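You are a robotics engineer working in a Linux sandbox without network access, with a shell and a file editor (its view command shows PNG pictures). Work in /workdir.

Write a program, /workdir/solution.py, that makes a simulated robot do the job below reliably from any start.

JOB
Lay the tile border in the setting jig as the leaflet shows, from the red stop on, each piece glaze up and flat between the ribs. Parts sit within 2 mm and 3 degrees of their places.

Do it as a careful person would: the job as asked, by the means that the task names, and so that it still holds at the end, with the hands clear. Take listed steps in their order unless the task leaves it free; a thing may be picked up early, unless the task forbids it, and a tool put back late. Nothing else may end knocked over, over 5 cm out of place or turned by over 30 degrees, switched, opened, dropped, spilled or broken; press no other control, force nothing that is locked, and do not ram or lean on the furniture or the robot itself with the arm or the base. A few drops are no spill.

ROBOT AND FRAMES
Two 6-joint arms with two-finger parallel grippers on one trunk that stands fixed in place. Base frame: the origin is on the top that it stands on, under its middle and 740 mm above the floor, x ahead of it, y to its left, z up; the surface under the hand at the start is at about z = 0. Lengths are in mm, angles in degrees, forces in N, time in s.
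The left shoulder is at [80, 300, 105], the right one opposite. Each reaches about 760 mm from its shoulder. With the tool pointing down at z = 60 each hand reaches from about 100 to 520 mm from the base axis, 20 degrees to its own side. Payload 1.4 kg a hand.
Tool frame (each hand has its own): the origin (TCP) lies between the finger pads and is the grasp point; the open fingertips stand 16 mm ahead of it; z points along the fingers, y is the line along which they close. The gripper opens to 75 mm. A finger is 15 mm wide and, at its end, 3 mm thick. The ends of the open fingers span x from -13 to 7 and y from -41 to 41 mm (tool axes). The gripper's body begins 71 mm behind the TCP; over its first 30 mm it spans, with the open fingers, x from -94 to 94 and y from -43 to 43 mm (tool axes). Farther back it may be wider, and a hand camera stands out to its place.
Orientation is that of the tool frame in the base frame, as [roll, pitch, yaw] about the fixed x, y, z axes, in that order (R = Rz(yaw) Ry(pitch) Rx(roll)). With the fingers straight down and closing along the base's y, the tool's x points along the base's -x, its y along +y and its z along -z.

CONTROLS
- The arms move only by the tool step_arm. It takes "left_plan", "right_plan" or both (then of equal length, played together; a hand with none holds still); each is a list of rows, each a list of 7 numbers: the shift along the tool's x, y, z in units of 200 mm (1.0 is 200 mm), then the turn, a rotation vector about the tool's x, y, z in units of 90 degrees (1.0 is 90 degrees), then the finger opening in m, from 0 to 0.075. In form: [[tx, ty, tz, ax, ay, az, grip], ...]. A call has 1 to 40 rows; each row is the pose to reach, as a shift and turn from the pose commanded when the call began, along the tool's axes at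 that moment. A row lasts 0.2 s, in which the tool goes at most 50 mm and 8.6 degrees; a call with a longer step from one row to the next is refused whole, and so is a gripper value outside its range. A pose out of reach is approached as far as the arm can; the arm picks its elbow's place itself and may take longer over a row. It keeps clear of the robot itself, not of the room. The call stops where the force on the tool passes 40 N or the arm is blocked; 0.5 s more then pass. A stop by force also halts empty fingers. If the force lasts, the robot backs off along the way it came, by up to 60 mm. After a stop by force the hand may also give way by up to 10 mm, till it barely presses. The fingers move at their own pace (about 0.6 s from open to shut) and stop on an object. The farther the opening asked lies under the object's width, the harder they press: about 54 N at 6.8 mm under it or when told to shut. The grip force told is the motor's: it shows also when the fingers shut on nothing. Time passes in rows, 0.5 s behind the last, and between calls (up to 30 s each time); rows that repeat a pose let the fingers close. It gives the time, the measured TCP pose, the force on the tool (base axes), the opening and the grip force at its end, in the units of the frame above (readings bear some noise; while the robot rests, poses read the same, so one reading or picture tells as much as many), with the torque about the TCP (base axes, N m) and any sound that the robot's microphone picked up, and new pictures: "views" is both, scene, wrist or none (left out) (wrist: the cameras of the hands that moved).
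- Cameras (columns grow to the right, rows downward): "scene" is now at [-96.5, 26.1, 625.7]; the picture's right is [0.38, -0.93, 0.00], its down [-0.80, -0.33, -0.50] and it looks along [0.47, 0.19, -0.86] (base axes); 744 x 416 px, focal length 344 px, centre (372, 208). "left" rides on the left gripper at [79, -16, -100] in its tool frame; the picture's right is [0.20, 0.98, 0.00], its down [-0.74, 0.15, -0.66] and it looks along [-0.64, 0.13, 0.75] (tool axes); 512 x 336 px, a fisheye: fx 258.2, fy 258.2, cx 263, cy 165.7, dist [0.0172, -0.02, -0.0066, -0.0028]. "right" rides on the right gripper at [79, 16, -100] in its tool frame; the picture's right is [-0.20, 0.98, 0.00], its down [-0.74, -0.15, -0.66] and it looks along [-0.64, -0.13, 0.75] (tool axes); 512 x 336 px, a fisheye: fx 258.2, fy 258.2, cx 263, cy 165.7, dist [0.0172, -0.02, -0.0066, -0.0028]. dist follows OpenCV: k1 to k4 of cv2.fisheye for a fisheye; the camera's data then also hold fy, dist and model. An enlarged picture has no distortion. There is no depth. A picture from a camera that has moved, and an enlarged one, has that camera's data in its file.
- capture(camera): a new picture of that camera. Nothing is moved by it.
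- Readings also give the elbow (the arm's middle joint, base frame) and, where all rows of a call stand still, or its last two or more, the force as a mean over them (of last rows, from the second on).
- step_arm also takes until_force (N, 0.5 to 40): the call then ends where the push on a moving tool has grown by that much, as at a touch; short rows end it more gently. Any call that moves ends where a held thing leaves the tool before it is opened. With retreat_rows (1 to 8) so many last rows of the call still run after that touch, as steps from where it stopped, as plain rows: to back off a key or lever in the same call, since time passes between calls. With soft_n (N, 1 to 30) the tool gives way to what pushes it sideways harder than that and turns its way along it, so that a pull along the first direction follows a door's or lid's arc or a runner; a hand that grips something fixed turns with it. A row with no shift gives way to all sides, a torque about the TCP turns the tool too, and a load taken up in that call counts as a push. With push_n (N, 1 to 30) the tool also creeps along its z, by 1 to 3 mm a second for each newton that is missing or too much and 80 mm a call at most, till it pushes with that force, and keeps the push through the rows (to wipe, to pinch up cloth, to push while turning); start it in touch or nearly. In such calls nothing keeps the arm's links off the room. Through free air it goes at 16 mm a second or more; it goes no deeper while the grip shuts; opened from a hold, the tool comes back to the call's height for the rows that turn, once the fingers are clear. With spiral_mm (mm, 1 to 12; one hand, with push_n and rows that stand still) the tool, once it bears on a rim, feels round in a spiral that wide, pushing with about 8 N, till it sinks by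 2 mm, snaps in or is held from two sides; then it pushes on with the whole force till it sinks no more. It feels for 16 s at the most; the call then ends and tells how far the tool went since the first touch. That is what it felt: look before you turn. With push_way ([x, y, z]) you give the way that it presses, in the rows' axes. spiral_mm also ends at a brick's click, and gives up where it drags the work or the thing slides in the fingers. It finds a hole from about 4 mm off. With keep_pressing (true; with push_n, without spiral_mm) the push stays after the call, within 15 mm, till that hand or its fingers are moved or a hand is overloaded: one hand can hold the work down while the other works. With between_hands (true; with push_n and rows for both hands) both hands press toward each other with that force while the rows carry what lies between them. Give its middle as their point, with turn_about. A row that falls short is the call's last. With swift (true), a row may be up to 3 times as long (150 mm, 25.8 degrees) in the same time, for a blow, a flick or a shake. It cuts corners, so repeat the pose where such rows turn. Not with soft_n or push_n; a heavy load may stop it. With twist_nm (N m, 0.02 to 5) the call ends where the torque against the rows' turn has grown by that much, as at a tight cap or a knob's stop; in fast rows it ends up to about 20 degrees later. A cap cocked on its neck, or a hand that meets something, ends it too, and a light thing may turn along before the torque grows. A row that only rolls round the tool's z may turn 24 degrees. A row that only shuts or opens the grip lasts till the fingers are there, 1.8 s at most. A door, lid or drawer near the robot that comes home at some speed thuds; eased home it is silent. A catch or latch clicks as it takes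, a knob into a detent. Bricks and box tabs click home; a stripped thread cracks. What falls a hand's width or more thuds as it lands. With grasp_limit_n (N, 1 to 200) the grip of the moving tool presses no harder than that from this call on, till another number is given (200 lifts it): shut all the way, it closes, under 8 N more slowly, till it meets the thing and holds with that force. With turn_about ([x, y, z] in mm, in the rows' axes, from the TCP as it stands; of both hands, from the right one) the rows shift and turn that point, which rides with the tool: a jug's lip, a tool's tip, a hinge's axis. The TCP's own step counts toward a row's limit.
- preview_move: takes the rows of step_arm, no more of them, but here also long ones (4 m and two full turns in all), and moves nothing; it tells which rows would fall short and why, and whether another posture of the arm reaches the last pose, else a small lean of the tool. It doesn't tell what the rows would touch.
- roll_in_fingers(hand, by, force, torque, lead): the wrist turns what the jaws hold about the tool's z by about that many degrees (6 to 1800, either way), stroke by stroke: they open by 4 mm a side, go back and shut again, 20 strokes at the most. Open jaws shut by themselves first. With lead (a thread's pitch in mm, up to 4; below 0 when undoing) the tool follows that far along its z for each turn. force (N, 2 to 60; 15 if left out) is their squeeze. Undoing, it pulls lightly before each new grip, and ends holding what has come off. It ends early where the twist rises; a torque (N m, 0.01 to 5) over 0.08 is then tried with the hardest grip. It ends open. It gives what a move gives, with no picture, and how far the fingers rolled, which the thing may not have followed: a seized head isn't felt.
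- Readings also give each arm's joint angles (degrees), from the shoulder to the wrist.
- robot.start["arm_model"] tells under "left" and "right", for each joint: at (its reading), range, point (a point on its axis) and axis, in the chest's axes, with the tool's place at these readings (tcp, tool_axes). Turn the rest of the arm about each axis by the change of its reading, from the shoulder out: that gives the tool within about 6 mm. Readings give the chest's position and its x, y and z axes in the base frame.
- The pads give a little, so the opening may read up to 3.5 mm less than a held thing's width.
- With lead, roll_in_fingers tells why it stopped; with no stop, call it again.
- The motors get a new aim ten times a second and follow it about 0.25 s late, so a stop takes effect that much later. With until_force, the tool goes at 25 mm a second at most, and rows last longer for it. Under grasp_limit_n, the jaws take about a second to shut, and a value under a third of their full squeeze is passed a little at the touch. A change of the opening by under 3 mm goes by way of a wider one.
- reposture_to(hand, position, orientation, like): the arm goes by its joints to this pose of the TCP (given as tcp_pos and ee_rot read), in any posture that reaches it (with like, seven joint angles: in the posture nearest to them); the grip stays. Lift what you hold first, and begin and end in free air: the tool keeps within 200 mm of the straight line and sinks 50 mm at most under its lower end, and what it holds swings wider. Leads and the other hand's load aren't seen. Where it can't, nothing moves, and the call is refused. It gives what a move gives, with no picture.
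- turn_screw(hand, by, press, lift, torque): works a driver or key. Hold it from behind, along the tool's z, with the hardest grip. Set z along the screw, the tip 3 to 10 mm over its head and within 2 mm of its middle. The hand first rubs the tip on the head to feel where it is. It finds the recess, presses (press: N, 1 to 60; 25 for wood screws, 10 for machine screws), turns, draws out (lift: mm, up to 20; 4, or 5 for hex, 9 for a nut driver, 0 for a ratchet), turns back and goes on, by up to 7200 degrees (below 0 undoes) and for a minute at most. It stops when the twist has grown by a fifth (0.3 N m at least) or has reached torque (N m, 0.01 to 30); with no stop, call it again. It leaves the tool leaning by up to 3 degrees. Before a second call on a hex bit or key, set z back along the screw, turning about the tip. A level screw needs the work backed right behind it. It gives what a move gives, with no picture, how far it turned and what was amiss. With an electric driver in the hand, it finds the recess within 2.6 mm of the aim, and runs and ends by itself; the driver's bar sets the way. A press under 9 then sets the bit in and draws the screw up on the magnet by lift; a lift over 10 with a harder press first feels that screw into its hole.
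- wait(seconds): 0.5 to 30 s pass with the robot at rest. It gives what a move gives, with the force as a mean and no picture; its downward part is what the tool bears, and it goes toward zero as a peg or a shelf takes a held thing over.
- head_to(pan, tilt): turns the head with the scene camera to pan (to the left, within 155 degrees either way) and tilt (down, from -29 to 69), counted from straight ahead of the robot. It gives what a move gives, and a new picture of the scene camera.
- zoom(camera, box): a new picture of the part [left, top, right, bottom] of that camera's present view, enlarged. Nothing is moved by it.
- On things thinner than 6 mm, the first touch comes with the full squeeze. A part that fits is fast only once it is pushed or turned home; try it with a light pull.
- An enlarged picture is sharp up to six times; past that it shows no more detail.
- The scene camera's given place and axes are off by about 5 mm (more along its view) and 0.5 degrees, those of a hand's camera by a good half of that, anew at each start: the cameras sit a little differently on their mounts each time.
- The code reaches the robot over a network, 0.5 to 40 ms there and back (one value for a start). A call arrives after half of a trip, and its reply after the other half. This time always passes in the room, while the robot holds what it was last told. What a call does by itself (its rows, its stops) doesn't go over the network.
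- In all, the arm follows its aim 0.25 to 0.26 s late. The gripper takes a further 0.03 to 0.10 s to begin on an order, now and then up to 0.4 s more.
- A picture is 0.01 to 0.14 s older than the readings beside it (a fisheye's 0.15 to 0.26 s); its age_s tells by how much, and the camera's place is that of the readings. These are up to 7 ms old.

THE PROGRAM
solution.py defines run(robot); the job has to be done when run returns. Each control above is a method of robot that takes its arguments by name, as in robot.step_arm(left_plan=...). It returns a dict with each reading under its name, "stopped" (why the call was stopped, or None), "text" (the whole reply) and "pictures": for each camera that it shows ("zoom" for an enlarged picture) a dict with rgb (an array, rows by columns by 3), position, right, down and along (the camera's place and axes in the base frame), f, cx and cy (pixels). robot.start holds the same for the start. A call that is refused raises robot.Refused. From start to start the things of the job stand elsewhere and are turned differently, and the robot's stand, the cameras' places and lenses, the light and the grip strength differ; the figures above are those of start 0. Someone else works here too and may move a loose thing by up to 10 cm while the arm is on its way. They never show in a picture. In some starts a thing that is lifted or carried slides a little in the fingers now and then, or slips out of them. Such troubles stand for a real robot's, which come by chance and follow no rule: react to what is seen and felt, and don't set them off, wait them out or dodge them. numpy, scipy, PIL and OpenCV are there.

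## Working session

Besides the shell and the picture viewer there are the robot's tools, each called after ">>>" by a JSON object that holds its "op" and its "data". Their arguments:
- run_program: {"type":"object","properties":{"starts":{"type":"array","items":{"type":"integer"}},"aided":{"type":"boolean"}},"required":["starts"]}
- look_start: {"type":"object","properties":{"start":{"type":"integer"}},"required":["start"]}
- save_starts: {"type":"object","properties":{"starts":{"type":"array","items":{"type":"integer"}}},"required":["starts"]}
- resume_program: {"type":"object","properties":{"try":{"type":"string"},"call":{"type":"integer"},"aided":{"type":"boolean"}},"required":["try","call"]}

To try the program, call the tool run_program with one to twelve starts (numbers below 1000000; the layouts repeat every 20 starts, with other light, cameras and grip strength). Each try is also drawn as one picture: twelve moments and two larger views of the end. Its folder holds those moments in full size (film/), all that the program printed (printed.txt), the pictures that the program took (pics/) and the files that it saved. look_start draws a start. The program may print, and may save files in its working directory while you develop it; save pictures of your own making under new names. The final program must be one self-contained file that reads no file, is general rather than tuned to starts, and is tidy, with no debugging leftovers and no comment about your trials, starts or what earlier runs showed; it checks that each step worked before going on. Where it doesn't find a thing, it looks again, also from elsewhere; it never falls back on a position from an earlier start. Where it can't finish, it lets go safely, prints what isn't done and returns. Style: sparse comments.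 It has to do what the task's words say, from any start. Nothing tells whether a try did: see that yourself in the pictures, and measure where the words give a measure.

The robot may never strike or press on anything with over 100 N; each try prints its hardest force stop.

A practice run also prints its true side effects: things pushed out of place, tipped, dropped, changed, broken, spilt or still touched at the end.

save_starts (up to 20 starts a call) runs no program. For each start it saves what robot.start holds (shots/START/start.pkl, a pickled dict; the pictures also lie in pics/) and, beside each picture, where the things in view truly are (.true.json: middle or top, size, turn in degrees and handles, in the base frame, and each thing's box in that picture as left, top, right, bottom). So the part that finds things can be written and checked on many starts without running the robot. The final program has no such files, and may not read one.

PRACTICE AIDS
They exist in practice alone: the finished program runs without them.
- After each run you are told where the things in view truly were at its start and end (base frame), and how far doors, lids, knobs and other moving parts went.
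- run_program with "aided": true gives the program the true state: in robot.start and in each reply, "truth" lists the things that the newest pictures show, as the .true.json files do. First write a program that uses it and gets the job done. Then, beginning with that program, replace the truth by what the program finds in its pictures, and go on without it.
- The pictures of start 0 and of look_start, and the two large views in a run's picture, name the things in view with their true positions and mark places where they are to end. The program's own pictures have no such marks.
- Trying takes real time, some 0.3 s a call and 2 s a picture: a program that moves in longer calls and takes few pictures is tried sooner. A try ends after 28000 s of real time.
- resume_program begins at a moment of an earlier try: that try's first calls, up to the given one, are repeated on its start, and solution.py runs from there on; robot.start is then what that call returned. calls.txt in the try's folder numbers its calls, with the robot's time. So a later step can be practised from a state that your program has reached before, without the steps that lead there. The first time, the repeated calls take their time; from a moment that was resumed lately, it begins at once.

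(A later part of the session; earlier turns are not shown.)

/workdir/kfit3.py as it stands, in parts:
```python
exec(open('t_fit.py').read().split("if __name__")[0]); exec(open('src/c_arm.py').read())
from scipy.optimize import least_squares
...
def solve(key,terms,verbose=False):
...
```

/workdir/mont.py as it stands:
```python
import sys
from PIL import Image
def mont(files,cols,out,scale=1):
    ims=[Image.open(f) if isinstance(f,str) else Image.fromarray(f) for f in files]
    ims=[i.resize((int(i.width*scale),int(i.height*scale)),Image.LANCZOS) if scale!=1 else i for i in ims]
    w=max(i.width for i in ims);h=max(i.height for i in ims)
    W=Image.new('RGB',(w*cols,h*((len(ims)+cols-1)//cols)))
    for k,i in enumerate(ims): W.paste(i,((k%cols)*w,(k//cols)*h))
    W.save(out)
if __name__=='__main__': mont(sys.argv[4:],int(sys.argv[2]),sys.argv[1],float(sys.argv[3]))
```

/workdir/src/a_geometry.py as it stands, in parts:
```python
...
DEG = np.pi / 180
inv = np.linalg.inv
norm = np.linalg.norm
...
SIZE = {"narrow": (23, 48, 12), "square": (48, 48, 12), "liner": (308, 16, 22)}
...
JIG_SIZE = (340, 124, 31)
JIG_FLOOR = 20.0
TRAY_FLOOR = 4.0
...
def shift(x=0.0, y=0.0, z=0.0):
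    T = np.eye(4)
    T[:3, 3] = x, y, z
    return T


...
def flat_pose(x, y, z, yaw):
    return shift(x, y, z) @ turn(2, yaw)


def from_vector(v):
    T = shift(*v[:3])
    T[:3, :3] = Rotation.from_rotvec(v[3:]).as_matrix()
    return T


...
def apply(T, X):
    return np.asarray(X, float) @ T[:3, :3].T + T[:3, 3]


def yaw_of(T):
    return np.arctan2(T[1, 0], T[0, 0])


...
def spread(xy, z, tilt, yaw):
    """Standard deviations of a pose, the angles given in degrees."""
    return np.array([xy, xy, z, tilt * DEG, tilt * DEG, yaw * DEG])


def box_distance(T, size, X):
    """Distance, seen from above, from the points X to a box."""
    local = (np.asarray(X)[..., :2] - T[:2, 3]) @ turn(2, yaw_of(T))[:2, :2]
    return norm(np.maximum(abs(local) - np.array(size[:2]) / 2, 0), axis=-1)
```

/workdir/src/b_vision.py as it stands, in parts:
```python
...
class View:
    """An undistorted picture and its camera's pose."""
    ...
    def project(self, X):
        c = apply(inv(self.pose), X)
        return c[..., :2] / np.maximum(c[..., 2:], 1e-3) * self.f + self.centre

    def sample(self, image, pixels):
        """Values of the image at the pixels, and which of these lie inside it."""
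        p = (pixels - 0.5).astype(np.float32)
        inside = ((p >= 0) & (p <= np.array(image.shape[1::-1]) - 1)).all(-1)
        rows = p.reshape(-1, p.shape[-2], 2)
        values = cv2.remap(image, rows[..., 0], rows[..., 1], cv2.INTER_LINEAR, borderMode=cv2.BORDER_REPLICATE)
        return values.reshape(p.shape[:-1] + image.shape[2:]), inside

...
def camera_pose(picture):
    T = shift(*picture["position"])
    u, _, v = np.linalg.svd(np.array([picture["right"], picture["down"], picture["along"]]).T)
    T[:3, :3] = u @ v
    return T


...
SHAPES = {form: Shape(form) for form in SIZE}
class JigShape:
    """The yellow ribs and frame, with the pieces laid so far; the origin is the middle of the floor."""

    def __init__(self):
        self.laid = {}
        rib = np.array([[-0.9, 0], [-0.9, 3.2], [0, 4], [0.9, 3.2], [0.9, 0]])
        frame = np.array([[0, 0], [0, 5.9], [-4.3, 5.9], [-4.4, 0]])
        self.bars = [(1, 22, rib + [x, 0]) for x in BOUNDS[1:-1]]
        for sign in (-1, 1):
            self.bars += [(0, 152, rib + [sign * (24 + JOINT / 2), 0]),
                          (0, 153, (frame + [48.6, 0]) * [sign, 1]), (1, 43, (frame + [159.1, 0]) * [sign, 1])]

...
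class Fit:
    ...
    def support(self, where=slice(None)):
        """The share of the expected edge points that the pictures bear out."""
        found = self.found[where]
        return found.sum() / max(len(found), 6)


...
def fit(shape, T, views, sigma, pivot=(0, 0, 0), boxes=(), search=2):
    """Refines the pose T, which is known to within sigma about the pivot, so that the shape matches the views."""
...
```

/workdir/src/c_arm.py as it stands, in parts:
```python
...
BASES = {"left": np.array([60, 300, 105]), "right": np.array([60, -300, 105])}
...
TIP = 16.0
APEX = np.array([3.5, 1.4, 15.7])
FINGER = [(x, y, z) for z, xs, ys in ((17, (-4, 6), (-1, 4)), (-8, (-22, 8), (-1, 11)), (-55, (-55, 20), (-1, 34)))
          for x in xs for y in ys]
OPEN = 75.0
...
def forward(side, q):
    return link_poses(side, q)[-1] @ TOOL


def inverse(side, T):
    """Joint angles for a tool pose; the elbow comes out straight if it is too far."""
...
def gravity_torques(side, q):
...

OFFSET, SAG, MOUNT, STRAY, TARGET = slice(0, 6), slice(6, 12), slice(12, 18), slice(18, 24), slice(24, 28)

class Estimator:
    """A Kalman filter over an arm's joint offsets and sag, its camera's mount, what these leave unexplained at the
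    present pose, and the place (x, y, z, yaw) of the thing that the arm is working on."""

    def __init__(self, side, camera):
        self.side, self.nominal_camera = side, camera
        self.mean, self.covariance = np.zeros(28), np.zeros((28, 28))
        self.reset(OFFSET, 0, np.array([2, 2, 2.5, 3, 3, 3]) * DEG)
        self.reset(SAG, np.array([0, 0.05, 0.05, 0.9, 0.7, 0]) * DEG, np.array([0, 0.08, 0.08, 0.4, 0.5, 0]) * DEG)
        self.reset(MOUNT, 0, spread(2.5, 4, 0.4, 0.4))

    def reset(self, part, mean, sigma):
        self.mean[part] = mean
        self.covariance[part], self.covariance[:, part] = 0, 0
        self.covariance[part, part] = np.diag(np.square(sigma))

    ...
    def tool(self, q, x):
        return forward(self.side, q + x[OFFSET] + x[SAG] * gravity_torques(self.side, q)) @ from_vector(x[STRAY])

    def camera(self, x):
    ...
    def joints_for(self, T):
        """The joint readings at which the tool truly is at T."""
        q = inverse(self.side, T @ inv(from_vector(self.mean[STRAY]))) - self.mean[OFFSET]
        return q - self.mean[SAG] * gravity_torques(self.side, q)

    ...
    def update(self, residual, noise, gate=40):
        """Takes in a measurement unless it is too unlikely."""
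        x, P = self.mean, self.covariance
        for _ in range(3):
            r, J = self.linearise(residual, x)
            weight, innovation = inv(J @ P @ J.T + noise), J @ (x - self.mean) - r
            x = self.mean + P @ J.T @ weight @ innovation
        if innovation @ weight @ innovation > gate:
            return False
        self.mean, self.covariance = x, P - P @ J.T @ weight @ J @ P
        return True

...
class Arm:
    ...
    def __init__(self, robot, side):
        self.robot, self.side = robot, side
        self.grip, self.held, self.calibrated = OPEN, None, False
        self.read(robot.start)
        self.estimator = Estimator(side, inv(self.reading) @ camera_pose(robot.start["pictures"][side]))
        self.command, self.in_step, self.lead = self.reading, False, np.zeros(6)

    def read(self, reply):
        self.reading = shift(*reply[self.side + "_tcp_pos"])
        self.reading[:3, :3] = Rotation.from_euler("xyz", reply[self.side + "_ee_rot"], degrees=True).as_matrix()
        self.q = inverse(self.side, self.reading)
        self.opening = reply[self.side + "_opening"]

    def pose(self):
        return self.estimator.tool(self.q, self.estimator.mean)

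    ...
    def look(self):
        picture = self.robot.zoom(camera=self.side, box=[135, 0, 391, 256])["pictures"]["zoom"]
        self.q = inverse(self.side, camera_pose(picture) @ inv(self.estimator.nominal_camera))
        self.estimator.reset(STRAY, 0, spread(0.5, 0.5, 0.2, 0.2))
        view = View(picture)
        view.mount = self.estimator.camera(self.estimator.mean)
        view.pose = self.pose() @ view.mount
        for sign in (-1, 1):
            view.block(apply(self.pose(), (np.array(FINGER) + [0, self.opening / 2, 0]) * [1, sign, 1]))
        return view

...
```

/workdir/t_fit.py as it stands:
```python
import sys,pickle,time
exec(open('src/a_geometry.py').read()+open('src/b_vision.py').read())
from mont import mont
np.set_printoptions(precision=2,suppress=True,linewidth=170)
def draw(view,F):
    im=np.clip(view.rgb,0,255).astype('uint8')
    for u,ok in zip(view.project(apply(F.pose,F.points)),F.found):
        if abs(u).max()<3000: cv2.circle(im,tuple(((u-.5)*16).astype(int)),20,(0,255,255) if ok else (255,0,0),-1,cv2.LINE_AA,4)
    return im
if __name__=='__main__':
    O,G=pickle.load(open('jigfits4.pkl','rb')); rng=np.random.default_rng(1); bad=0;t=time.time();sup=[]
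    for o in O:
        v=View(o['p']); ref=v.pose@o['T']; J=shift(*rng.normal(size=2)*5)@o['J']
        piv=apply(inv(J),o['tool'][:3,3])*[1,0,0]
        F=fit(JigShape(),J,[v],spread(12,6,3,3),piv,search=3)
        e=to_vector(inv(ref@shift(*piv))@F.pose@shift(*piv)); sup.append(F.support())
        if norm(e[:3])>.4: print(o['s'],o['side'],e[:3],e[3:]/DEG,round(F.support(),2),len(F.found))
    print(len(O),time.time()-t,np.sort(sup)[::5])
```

```bash
cd /workdir; python - <<'EOF'
import re
p='src/c_arm.py'; s=open(p).read()
s=s.replace("APEX = np.array([3.5, 1.4, 15.7])","APEX = np.array([6.3, 1.4, 15.7])")
s=s.replace('''FINGER = [(x, y, z) for z, xs, ys in ((17, (-4, 6), (-1, 4)), (-8, (-22, 8), (-1, 11)), (-55, (-55, 20), (-1, 34)))
          for x in xs for y in ys]''','''FINGER = np.array([(x, y, z) for z, xs, ys in ((16.5, (-2, 7), (-0.7, 3.5)), (-8, (-20, 7), (-0.7, 10)),
                                               (-55, (-52, 12), (-0.7, 26))) for x in xs for y in ys])''')
s=s.replace("(np.array(FINGER) + [0, self.opening / 2, 0])","(FINGER + [0, self.opening / 2, 0])")
s=s.replace("OFFSET, SAG, MOUNT, STRAY, TARGET = slice(0, 6), slice(6, 12), slice(12, 18), slice(18, 24), slice(24, 28)",
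"FOOT, OFFSET, SAG, MOUNT, STRAY = (slice(k, k + 6) for k in range(0, 30, 6))\nTARGET = slice(30, 34)")
s=s.replace('''    """A Kalman filter over an arm's joint offsets and sag, its camera's mount, what these leave unexplained at the
    present pose, and the place (x, y, z, yaw) of the thing that the arm is working on."""''','''    """A Kalman filter over the errors of an arm (its foot's pose, joint offsets and sag, its camera's mount, and what
    these leave unexplained at the present pose) and the place (x, y, z, yaw) of the thing that it is working on."""''')
s=s.replace('''np.zeros(28), np.zeros((28, 28))
        self.reset(OFFSET, 0, np.array([2, 2, 2.5, 3, 3, 3]) * DEG)
        self.reset(SAG, np.array([0, 0.05, 0.05, 0.9, 0.7, 0]) * DEG, np.array([0, 0.08, 0.08, 0.4, 0.5, 0]) * DEG)''','''np.zeros(34), np.zeros((34, 34))
        self.reset(FOOT, [0, 0, 0, 0, -0.7 * DEG, 0], spread(4, 1.5, 0.5, 0))
        self.reset(OFFSET, 0, np.array([1.2, 1, 1.2, 2.5, 2.5, 3]) * DEG)
        self.reset(SAG, np.array([0, 0.02, 0.02, 0.8, 0.5, 0]) * DEG, np.array([0, 0.06, 0.08, 0.4, 0.5, 0]) * DEG)''')
s=s.replace('''        return forward(self.side, q + x[OFFSET] + x[SAG] * gravity_torques(self.side, q)) @ from_vector(x[STRAY])
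''','''        q = q + x[OFFSET] + x[SAG] * gravity_torques(self.side, q)
        return self.foot(x) @ forward(self.side, q) @ from_vector(x[STRAY])

    def foot(self, x):
        return shift(*BASES[self.side]) @ from_vector(x[FOOT]) @ shift(*-BASES[self.side])
''')
s=s.replace('''        q = inverse(self.side, T @ inv(from_vector(self.mean[STRAY]))) - self.mean[OFFSET]
        return q - self.mean[SAG] * gravity_torques(self.side, q)''','''        x = self.mean
        q = inverse(self.side, inv(self.foot(x)) @ T @ inv(from_vector(x[STRAY]))) - x[OFFSET]
        return q - x[SAG] * gravity_torques(self.side, q)''')
s=s.replace('''        self.q = inverse(self.side, camera_pose(picture) @ inv(self.estimator.nominal_camera))
''','')
open(p,'w').write(s)
EOF
sed -i 's/^JIG_FLOOR = 20.0/JIG_FLOOR = 22.0/' src/a_geometry.py
cat > sdata.py <<'EOF'
import pickle,glob
def surveys():
    D={}
    for f in sorted(glob.glob('runs/010_start*/exp.pkl')):
        tr,P=pickle.load(open(f,'rb')); D[f.split('/')[1]]=(tr,[z for _,z in P[:4]])
    for f in sorted(glob.glob('runs/011_start*/exp.pkl')):
        tr,P,_=pickle.load(open(f,'rb')); D[f.split('/')[1]]=(tr,[P[k] for k in (0,1,4,3)])
    for f in sorted(glob.glob('runs/*/survey0.pkl')):
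        D[f.split('/')[1]]=pickle.load(open(f,'rb'))
    return D
EOF
cat > /tmp/c.py <<'EOF'
exec(open('t_fit.py').read().split("if __name__")[0])
from sdata import surveys
D=surveys(); print(list(D))
mont([p['rgb'] for k in ('011_start3','010_start10','010_start13','010_start16') for p in D[k][1][:3]],3,'v/a.png',.8)
EOF
python /tmp/c.py
```

```text
['010_start10', '010_start12', '010_start13', '010_start16', '010_start19', '010_start2', '010_start6', '011_start3', '011_start4']
```

View /workdir/v/a.png

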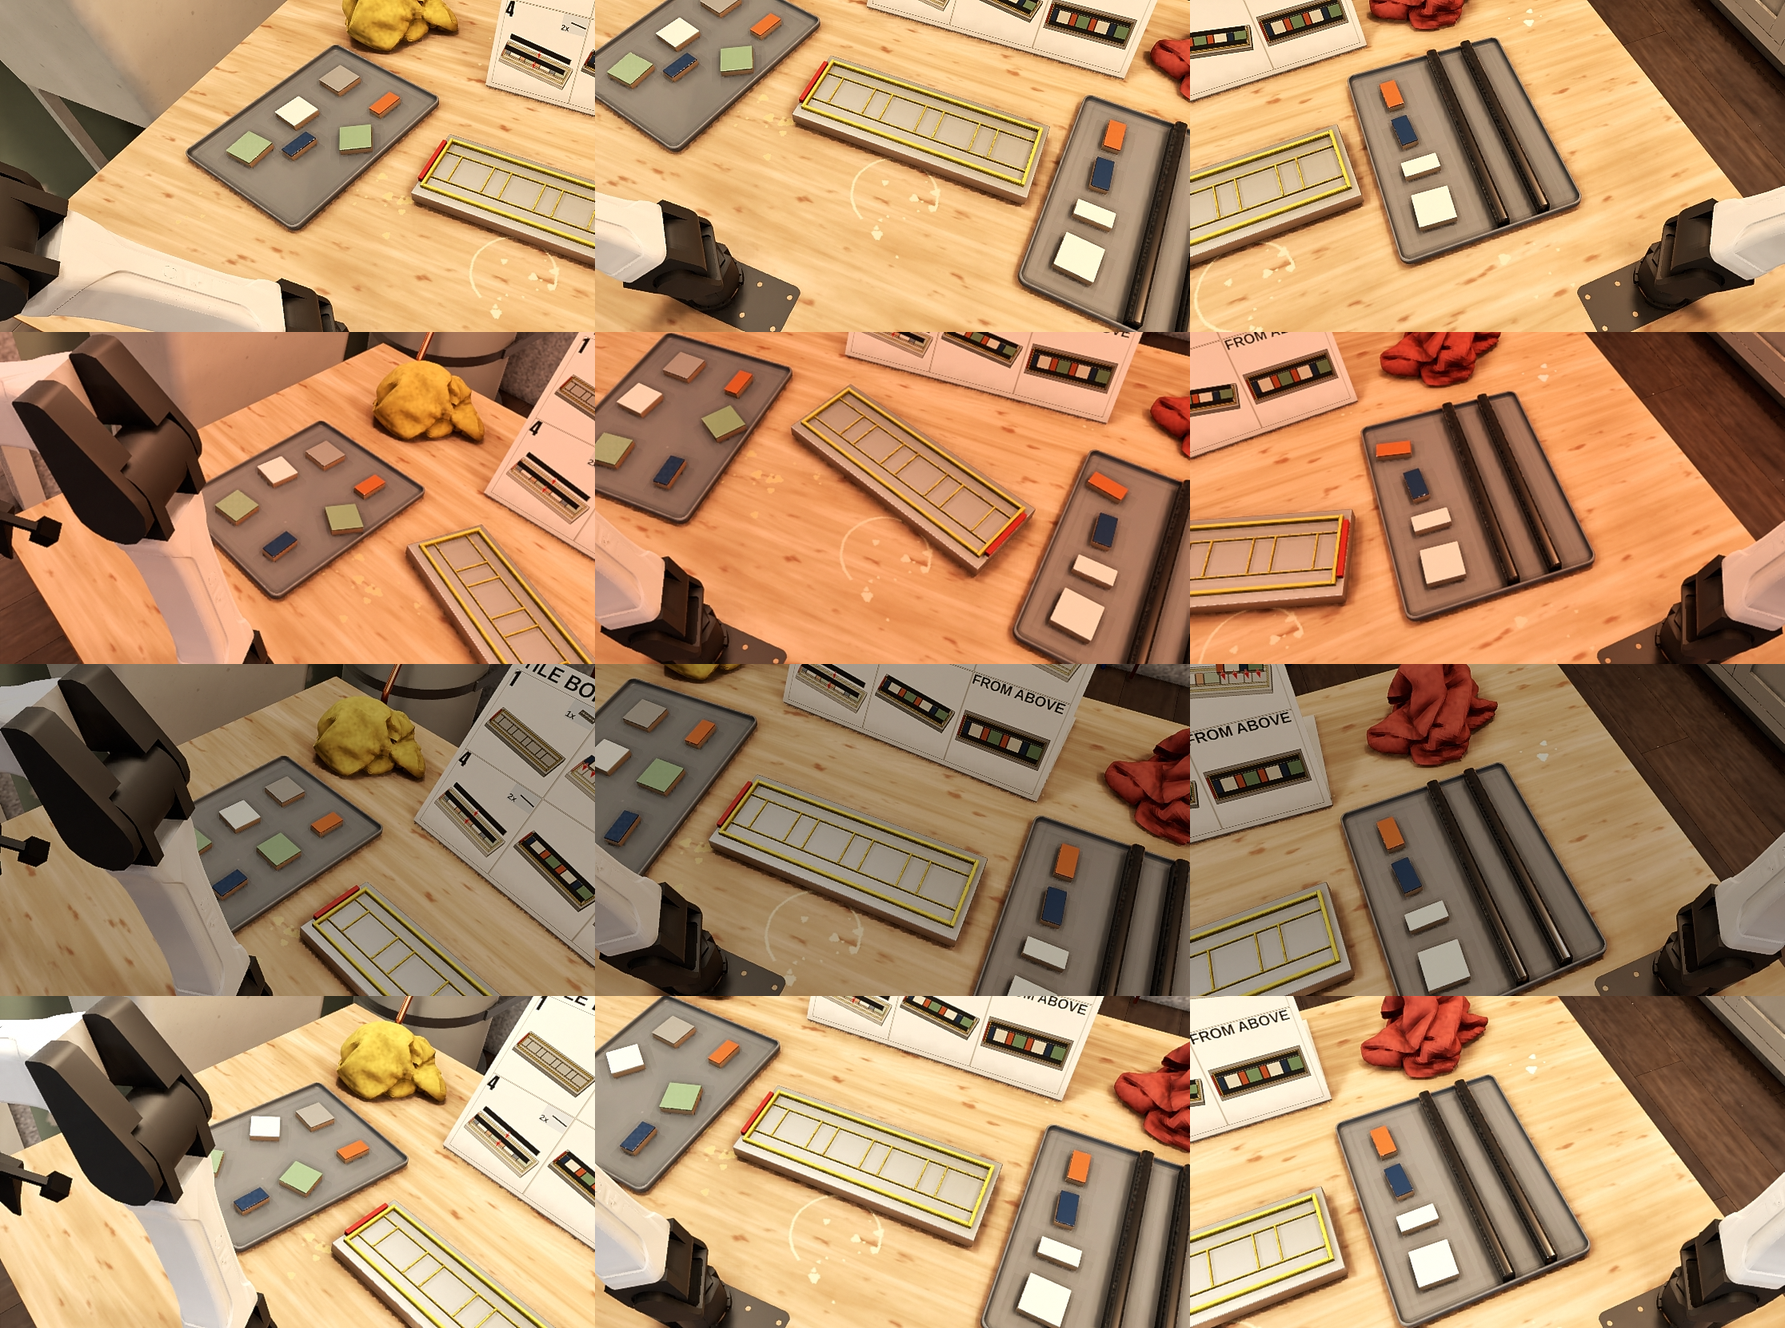

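```bash
cd /workdir; cat > src/d_scene.py <<'EOF'
# ---------------------------------------------------------------- finding things with the head camera

# Logarithms of red, green and blue relative to the wooden top.
GLAZES = {"blue": (-1.6, -1.0, -0.2), "orange": (0, -0.5, -0.9), "green": (-0.35, 0, 0), "white": (0.05, 0.25, 0.6),
          "grey": (-0.3, -0.2, 0.1), "bare": (-0.2, -0.35, -0.4)}
TRAY = (-0.6, -0.5, -0.2)


@dataclass(eq=False)
class Piece:
    colour: str
    form: str
    pose: np.ndarray
    support: float

    @property
    def size(self):
        return SIZE[self.form]

    def __str__(self):
        return f"{self.colour} {self.form}"


def raster(xs, ys, z=0.0):
    return np.stack(np.meshgrid(xs, ys, [z]), -1)[:, :, 0].astype(float)


def chroma(tint):
    return tint - np.mean(tint, axis=-1, keepdims=True)


def colour_distance(tint, reference):
    d = tint - np.asarray(reference)
    return np.hypot(norm(chroma(d), axis=-1), 0.5 * d.mean(-1))


def balance(views):
    """Gives each view a tint: the logarithm of its colours, less that of the wooden top under the light there."""
    table, samples = raster(np.arange(80, 500, 8), np.arange(-700, 700, 8)), []
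    for view in views:
        view.tint, pixels = np.log(view.rgb + 6), view.project(table)
        values, inside = view.sample(view.tint, pixels)
        samples.append((pixels[inside], values[inside]))
    values = np.concatenate([v for _, v in samples])
    values = values[values.mean(1) > np.percentile(values.mean(1), 30)]
    warmth = values[:, 0] - values[:, 2]
    wood = np.median(values[warmth > np.median(warmth)], 0)
    for view, (pixels, values) in zip(views, samples):
        def terms(p):
            return np.dstack([np.ones(p.shape[:-1]), p / view.rgb.shape[1::-1] - 0.5])
        light, A = np.zeros((3, 3)), terms(pixels[None])[0]
        for limit in (0.3, 0.15, 0.1):
            use = colour_distance(values - A @ light, wood) < limit
            light = np.linalg.solve(A[use].T @ A[use] + np.eye(3), A[use].T @ (values[use] - wood))
        everywhere = raster(np.arange(view.rgb.shape[1]), np.arange(view.rgb.shape[0]))[..., :2]
        view.tint = (view.tint - wood - terms(everywhere) @ light).astype(np.float32)


def tint_at(views, X):
    """The tint at the points X in the first view that shows them, else nan."""
    result = np.full(X.shape, np.nan)
    for view in views[::-1]:
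        values, inside = view.sample(view.tint, view.project(X))
        result[inside] = values[inside]
    return result


def scan(view, image, height, cell, angles, rate, least):
    """Local maxima of rate(picture) over flat poses, where picture is the image seen from above, turned by each angle."""
    eye, axis = view.pose[:3, 3], view.pose[:3, :3] @ np.r_[(np.array(image.shape[1::-1]) / 2 - view.centre) / view.f, 1]
    middle, n = eye + axis * (height - eye[2]) / axis[2], int(500 / cell)
    camera = np.array([[view.f, 0, view.centre[0] - 0.5], [0, view.f, view.centre[1] - 0.5], [0, 0, 1]])
    peaks = []
    for angle in angles:
        frame = flat_pose(*middle, angle) @ shift(-n * cell, -n * cell)
        homography = camera @ (inv(view.pose) @ frame)[:3, [0, 1, 3]] * [cell, cell, 1]
        score = rate(cv2.warpPerspective(image, homography, (2 * n, 2 * n), flags=cv2.INTER_LINEAR | cv2.WARP_INVERSE_MAP))
        for row, column in np.argwhere((score > least) & (score >= cv2.dilate(score, np.ones((9, 9))))):
            T = frame @ shift(column * cell, row * cell)
            if 20 < T[0, 3] < 580 and abs(T[1, 3]) < 800:
                peaks.append((score[row, column], T))
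    return peaks


def strongest(peaks, apart):
    kept = []
    for _, T in sorted(peaks, key=lambda peak: -peak[0]):
        if all(norm(T[:2, 3] - other[:2, 3]) > apart for other in kept):
            kept.append(T)
    return kept


def patch_mean(picture, cell, length, width, x=0, y=0):
    """For each pixel, the mean over a rectangle whose middle lies at (x, y) from it."""
    mean = cv2.blur(picture, (int(length / cell) | 1, int(width / cell) | 1))
    return np.roll(mean, (-round(y / cell), -round(x / cell)), (0, 1))


def find_jig(views, laid):
    def rate(picture):
        yellow, red = picture[..., 0], picture[..., 1]
        frame = sum(patch_mean(yellow, 3, 300, 3, 0, s * 46) - patch_mean(yellow, 3, 300, 3, 0, s * 57)
                    + 0.5 * patch_mean(yellow, 3, 3, 80, s * 157) for s in (-1, 1)) / 3
        return np.minimum(frame, 0.5) * np.minimum(0.3 + patch_mean(red, 3, 9, 70, -166), 1)

    peaks, shape = [], JigShape(laid)
    for view in views:
        r, g, b = np.moveaxis(view.tint, -1, 0)
        marks = np.clip(np.dstack([g - b - 0.1, r - g - 0.3]) * 2.5, 0, 1)
        peaks += scan(view, cv2.GaussianBlur(marks, (0, 0), 1.5), JIG_FLOOR + 6, 3, np.arange(0, 360, 2) * DEG, rate, 0.06)
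    fits = [fit(shape, shift(0, 0, -6) @ T, views, spread(3, 0.3, 0.3, 1.5)) for T in strongest(peaks, 60)[:3]]
    best = max(fits, key=Fit.support, default=None)
    return flat_pose(*best.pose[:2, 3], JIG_FLOOR, yaw_of(best.pose)) if best and best.support() > 0.55 else None


def tile_candidates(views, form):
    a, b = SIZE[form][:2]

    def rate(picture):
        across = [np.tanh(norm(cv2.Sobel(picture, -1, *order), axis=-1) / 1.2) for order in ((1, 0), (0, 1))]
        sides = [cv2.dilate(patch_mean(across[0], 2, 1, b - 6, s * a / 2, 0), np.ones((1, 2))) for s in (-1, 1)]
        sides += [cv2.dilate(patch_mean(across[1], 2, a - 6, 1, 0, s * b / 2), np.ones((2, 1))) for s in (-1, 1)]
        return (np.min(sides, 0) + np.mean(sides, 0)) / 2 - patch_mean(across[0] + across[1], 2, a - 12, b - 12)

    angles = np.arange(0, 90 if a == b else 180, 7.5) * DEG
    peaks = [peak for view in views for peak in scan(view, view.tint, 14, 2, angles, rate, 0.25)]
    return [shift(0, 0, -12) @ T for T in strongest(peaks, 14)[:25]]


def liner_candidates(views):
    def rate(dark):
        bar = np.min([patch_mean(dark, 3, 100, 12, x) for x in (-100, 0, 100)], 0)
        flanks = np.max([patch_mean(dark, 3, 280, 6, 0, y) for y in (-27, 27)], 0)
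        return bar - flanks - 0.2 * np.max([patch_mean(dark, 3, 20, 12, x) for x in (-175, 175)], 0)

    peaks = [peak for view in views for peak in
             scan(view, np.clip(-0.7 - view.tint.mean(-1), 0, 1), 13, 3, np.arange(0, 180, 2) * DEG, rate, 0.3)]
    return [shift(0, 0, -11) @ T for T in strongest(peaks, 25)[:6]]


def identify(views, form, T, neighbours):
    """Checks a candidate against the views; tells its colour and whether it lies in a tray or on the table."""
    a, b, h = SIZE[form]
    X = apply(T, raster(np.arange(-a / 2 - 22, a / 2 + 22, 3), np.arange(-b / 2 - 22, b / 2 + 22, 3)))
    views = sorted(views, key=lambda view: abs(view.project(T[:3, 3]) / view.rgb.shape[1::-1] - 0.5).max())
    ring = tint_at(views, X)[box_distance(T, SIZE[form], X) > 10]
    wood, tray = np.mean(colour_distance(ring, 0) < 0.18), np.mean(colour_distance(ring, TRAY) < 0.18)
    if wood + tray < 0.3:
        return None
    floor = TRAY_FLOOR if tray > 0.3 * wood else 0
    eye = views[0].pose[:3, 3]
    top = T[:3, 3] + [0, 0, h]
    top += (eye - top) * (floor - T[2, 3]) / (eye - top)[2]
    sigma = spread(3, 0.1, 0.1, 4) if form != "liner" else spread(3, 0.1, 0.1, 1) * [3, 1, 1, 1, 1, 1]
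    result = fit(SHAPES[form], flat_pose(*top[:2], floor, yaw_of(T)), views[:1], sigma, boxes=neighbours)
    T = flat_pose(*result.pose[:2, 3], floor, yaw_of(result.pose))
    if result.support() < 0.6:
        return None
    if form == "liner":
        return Piece("black", form, T, result.support())
    glaze = tint_at(views, apply(T, raster(np.linspace(-0.35, 0.35, 7) * a, np.linspace(-0.35, 0.35, 7) * b, h)))
    tint = np.median(glaze, (0, 1))
    colour = min(GLAZES, key=lambda name: colour_distance(tint, GLAZES[name]))
    piece = Piece(colour, form, T, result.support())
    piece.debug = (tint, np.nanmedian(ring, 0), wood, tray, np.median(colour_distance(glaze, tint)))
    return piece


def find_pieces(views, jig):
    """The loose pieces, those outside the jig."""
    candidates = [("liner", T) for T in liner_candidates(views)]
    candidates += [(form, T) for form in ("square", "narrow") for T in tile_candidates(views, form)]
    pieces = []
    for form, T in candidates:
        if box_distance(jig, JIG_SIZE, T[:3, 3]) > 0 and all(box_distance(p.pose, p.size, T[:3, 3]) > 4 for p in pieces):
            pieces += filter(None, [identify(views, form, T, [(p.pose, p.size) for p in pieces])])
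    return pieces


EOF
python - <<'EOF'
p='/workdir/src/b_vision.py'; s=open(p).read()
s=s.replace('''    def __init__(self):
        self.laid = {}
''','''    def __init__(self, laid=()):
        self.laid = dict(laid)
''')
open(p,'w').write(s)
EOF
cat > t_scene.py <<'EOF'
exec(open('t_fit.py').read().split("if __name__")[0]); exec(open('src/c_arm.py').read()); exec(open('src/d_scene.py').read())
from sdata import surveys
D=surveys(); C={}
for k,(tr,P) in D.items():
    if sys.argv[1:] and not any(a in k for a in sys.argv[1:]): continue
    t=time.time(); V=[View(p) for p in P]; balance(V); J=find_jig(V,{}); t1=time.time()-t
    jig=[x for x in tr if 'jig' in x['name']][0]
    if J is None: print(k,'NO JIG'); continue
    ps=find_pieces(V,J); out=[]; seen=set(); errs=[]
    T=[x for x in tr if x['name'].endswith('tile') or 'liner' in x['name']]
    for p in ps:
        i=min(range(len(T)),key=lambda i:norm(p.pose[:2,3]-T[i]['centre'][:2])); x=T[i]; d=p.pose[:2,3]-x['centre'][:2]
        if norm(d)<22 and p.form in x['name']:
            seen.add(i); errs.append(d); dy=(yaw_of(p.pose)/DEG-x['yaw']+45)%90-45
            if p.form!='liner': C.setdefault(x['name'].split()[0],[]).append(p.debug[0]); C.setdefault('ring',[]).append(p.debug[1])
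            if p.colour not in x['name'] or p.pose[2,3]!=x['foot_top_z'][0] or abs(dy)>4 or p.support<.75: out.append(f'{x["name"]}:{p} z{p.pose[2,3]} dyaw {dy:.0f} sup {p.support:.2f}')
        else: out.append(f'extra {p} {p.pose[:3,3].round()} sup {p.support:.2f}')
    out+=[f'MISSED {T[i]["name"]} {T[i]["centre"]}' for i in range(len(T)) if i not in seen]
    print(k,'%.1f %.1fs'%(t1,time.time()-t),'jig err',J[:2,3]-jig['centre'][:2],'%.1f'%((yaw_of(J)/DEG-jig['yaw']+180)%360-180),len(ps),'err',np.mean(errs,0),np.std(errs,0),*out,sep=' | ')
for n,v in C.items(): print(n,len(v),np.median(v,0),np.min(v,0),np.max(v,0),'maxdist %.2f'%colour_distance(np.array(v),np.median(v,0)).max())
EOF
python t_scene.py
```

```text
010_start10 NO JIG
010_start12 | 8.0 17.7s | jig err | [3.77 2.87] | -0.3 | 12 | err | [6.03 3.28] | [1.97 4.08] | black pencil liner:black liner z0.0 dyaw -0 sup 0.93 | white square tile:green square z0.0 dyaw 0 sup 0.89 | green square tile:green square z0.0 dyaw 0 sup 0.89 | grey square tile:bare square z0.0 dyaw -1 sup 0.94 | green square tile:green square z0.0 dyaw -0 sup 0.78 | white narrow tile:white narrow z0.0 dyaw -1 sup 0.93 | orange narrow tile:orange narrow z0.0 dyaw 1 sup 0.91 | blue narrow tile:blue narrow z0.0 dyaw 2 sup 0.78 | blue narrow tile:blue narrow z0.0 dyaw -0 sup 0.81 | orange narrow tile:orange narrow z0.0 dyaw -1 sup 0.87
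010_start13 | 6.9 15.6s | jig err | [ 0.65 -0.26] | 0.1 | 12 | err | [ 0.94 -0.1 ] | [1.13 0.99] | white square tile:white square z0.0 dyaw -0 sup 0.99 | extra grey square [372. 601.   4.] sup 0.76 | extra grey square [500. 127.   0.] sup 0.62 | white narrow tile:white narrow z0.0 dyaw -0 sup 0.80 | blue narrow tile:blue narrow z0.0 dyaw 0 sup 0.77 | MISSED green square tile [181.0, 598.0, 10.0]
010_start16 | 7.7 17.3s | jig err | [-0.93 -6.17] | -0.7 | 12 | err | [ 0.94 -4.11] | [8.07 0.86] | white square tile:white square z0.0 dyaw 0 sup 0.99 | white square tile:white square z0.0 dyaw -1 sup 0.94 | extra bare square [426. 585.   0.] sup 0.74 | green square tile:green square z0.0 dyaw -0 sup 0.71 | extra green square [566. 110.   0.] sup 0.69 | white narrow tile:white narrow z0.0 dyaw -0 sup 0.80 | blue narrow tile:blue narrow z4.0 dyaw -1 sup 0.71 | orange narrow tile:orange narrow z0.0 dyaw 0 sup 0.78 | blue narrow tile:grey narrow z0.0 dyaw -0 sup 0.79 | MISSED green square tile [216.0, 616.0, 10.0]
010_start19 NO JIG
010_start2 NO JIG
010_start6 | 7.5 17.5s | jig err | [-1.33  3.49] | 0.2 | 12 | err | [-0.87 -1.57] | [2.22 1.08] | black pencil liner:black liner z0.0 dyaw 0 sup 0.91 | extra black liner [ 405. -611.    0.] sup 0.80 | white square tile:white square z0.0 dyaw 0 sup 0.79 | white square tile:white square z4.0 dyaw -0 sup 0.71 | green square tile:green square z4.0 dyaw 1 sup 0.74 | white narrow tile:white narrow z0.0 dyaw 1 sup 0.79 | orange narrow tile:orange narrow z0.0 dyaw 0 sup 0.95 | blue narrow tile:grey narrow z0.0 dyaw -0 sup 0.77 | MISSED black pencil liner [372.0, -611.0, 15.0]
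011_start3 | 7.6 16.9s | jig err | [-1.13  2.41] | 0.2 | 12 | err | [-0.94  2.25] | [1.66 0.83] | green square tile:green square z4.0 dyaw -0 sup 0.64 | grey square tile:grey square z4.0 dyaw -0 sup 0.67 | green square tile:green square z4.0 dyaw 0 sup 0.65 | extra grey square [338. -90.   4.] sup 0.68 | extra blue narrow [324. 530.   4.] sup 0.83 | MISSED blue narrow tile [271.0, 496.0, 10.0] | MISSED white narrow tile [325.0, -91.0, 10.0]
011_start4 | 6.9 15.2s | jig err | [-2.76 -1.3 ] | 0.9 | 13 | err | [-3.67  0.96] | [5.73 1.48] | white square tile:white square z4.0 dyaw 0 sup 0.67 | extra grey square [376. 623.   4.] sup 0.98 | extra white square [548. 129.   0.] sup 0.70 | blue narrow tile:blue narrow z4.0 dyaw 1 sup 0.74
white 17 [0.14 0.27 0.45] [0.01 0.15 0.34] [0.38 0.44 0.62] maxdist 0.16
ring 53 [-0.32 -0.27 -0.1 ] [-0.48 -0.39 -0.25] [-0.01 -0.01  0.01] maxdist 0.20
green 10 [-0.21  0.04  0.02] [-0.27 -0.02 -0.11] [0.02 0.18 0.17] maxdist 0.18
grey 3 [-0.09 -0.01  0.06] [-0.19 -0.12  0.03] [-0.01  0.    0.13] maxdist 0.09
orange 12 [ 0.01 -0.43 -0.95] [-0.03 -0.5  -1.  ] [ 0.27 -0.21 -0.84] maxdist 0.15
blue 11 [-1.41 -0.99 -0.45] [-1.57 -1.12 -0.53] [-0.97 -0.73 -0.3 ] maxdist 0.27
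```

```bash
cd /workdir; python - <<'EOF'
p='/workdir/src/d_scene.py'; s=open(p).read()
s=s.replace('''        for limit in (0.3, 0.15, 0.1):
            use = colour_distance(values - A @ light, wood) < limit
''','''        for limit in (0.6, 0.3, 0.2, 0.15):
            off = values - A @ light - wood
            use = (norm(chroma(off), axis=1) < 0.07) & (abs(off.mean(1)) < limit)
''')
s=s.replace('''GLAZES = {"blue": (-1.6, -1.0, -0.2), "orange": (0, -0.5, -0.9), "green": (-0.35, 0, 0), "white": (0.05, 0.25, 0.6),
          "grey": (-0.3, -0.2, 0.1), "bare": (-0.2, -0.35, -0.4)}
TRAY = (-0.6, -0.5, -0.2)''','''GLAZES = {"blue": (-1.5, -1.05, -0.45), "orange": (0, -0.48, -0.97), "green": (-0.26, 0, 0), "white": (0.08, 0.22, 0.45),
          "grey": (-0.2, -0.12, 0.05), "bare": (-0.2, -0.35, -0.45)}
TRAY = (-0.46, -0.38, -0.18)''')
open(p,'w').write(s)
EOF
cat > /tmp/c.py <<'EOF'
exec(open('t_fit.py').read().split("if __name__")[0]); exec(open('src/c_arm.py').read()); exec(open('src/d_scene.py').read())
from sdata import surveys
D=surveys(); ims=[]
for k in ('010_start10','010_start19','010_start2','010_start13'):
    tr,P=D[k]; V=[View(p) for p in P]; balance(V); v=V[1]
    r,g,b=np.moveaxis(v.tint,-1,0)
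    ims.append(np.clip(np.exp(v.tint)*[190,165,125],0,255).astype('uint8'))
    ims.append((np.clip(np.dstack([(r-g-.3)*2.5,(g-b-.1)*2.5,colour_distance(v.tint,0)<.15]),0,1)*255).astype('uint8'))
    jig=[x for x in tr if 'jig' in x['name']][0]; J=flat_pose(*jig['centre'][:2],JIG_FLOOR,jig['yaw']*DEG)
    F=fit(JigShape(),J,V,spread(5,.3,.3,1.5)); print(k,F.support(),[fit(JigShape(),J,[v],spread(5,.3,.3,1.5)).support() for v in V]); ims.append(draw(v,F))
mont(ims,3,'v/a.png',.8)
EOF
python /tmp/c.py
```

```text
010_start10 0.5235772357723577 [np.float64(0.9943502824858758), np.float64(0.9893238434163701), np.float64(0.9806451612903225), np.float64(0.0)]
010_start19 0.5426829268292683 [np.float64(1.0), np.float64(1.0), np.float64(1.0), np.float64(0.0)]
010_start2 0.4886731391585761 [np.float64(1.0), np.float64(1.0), np.float64(0.9960159362549801), np.float64(0.0)]
010_start13 0.9927272727272727 [np.float64(1.0), np.float64(1.0), np.float64(1.0), np.float64(0.0)]
```

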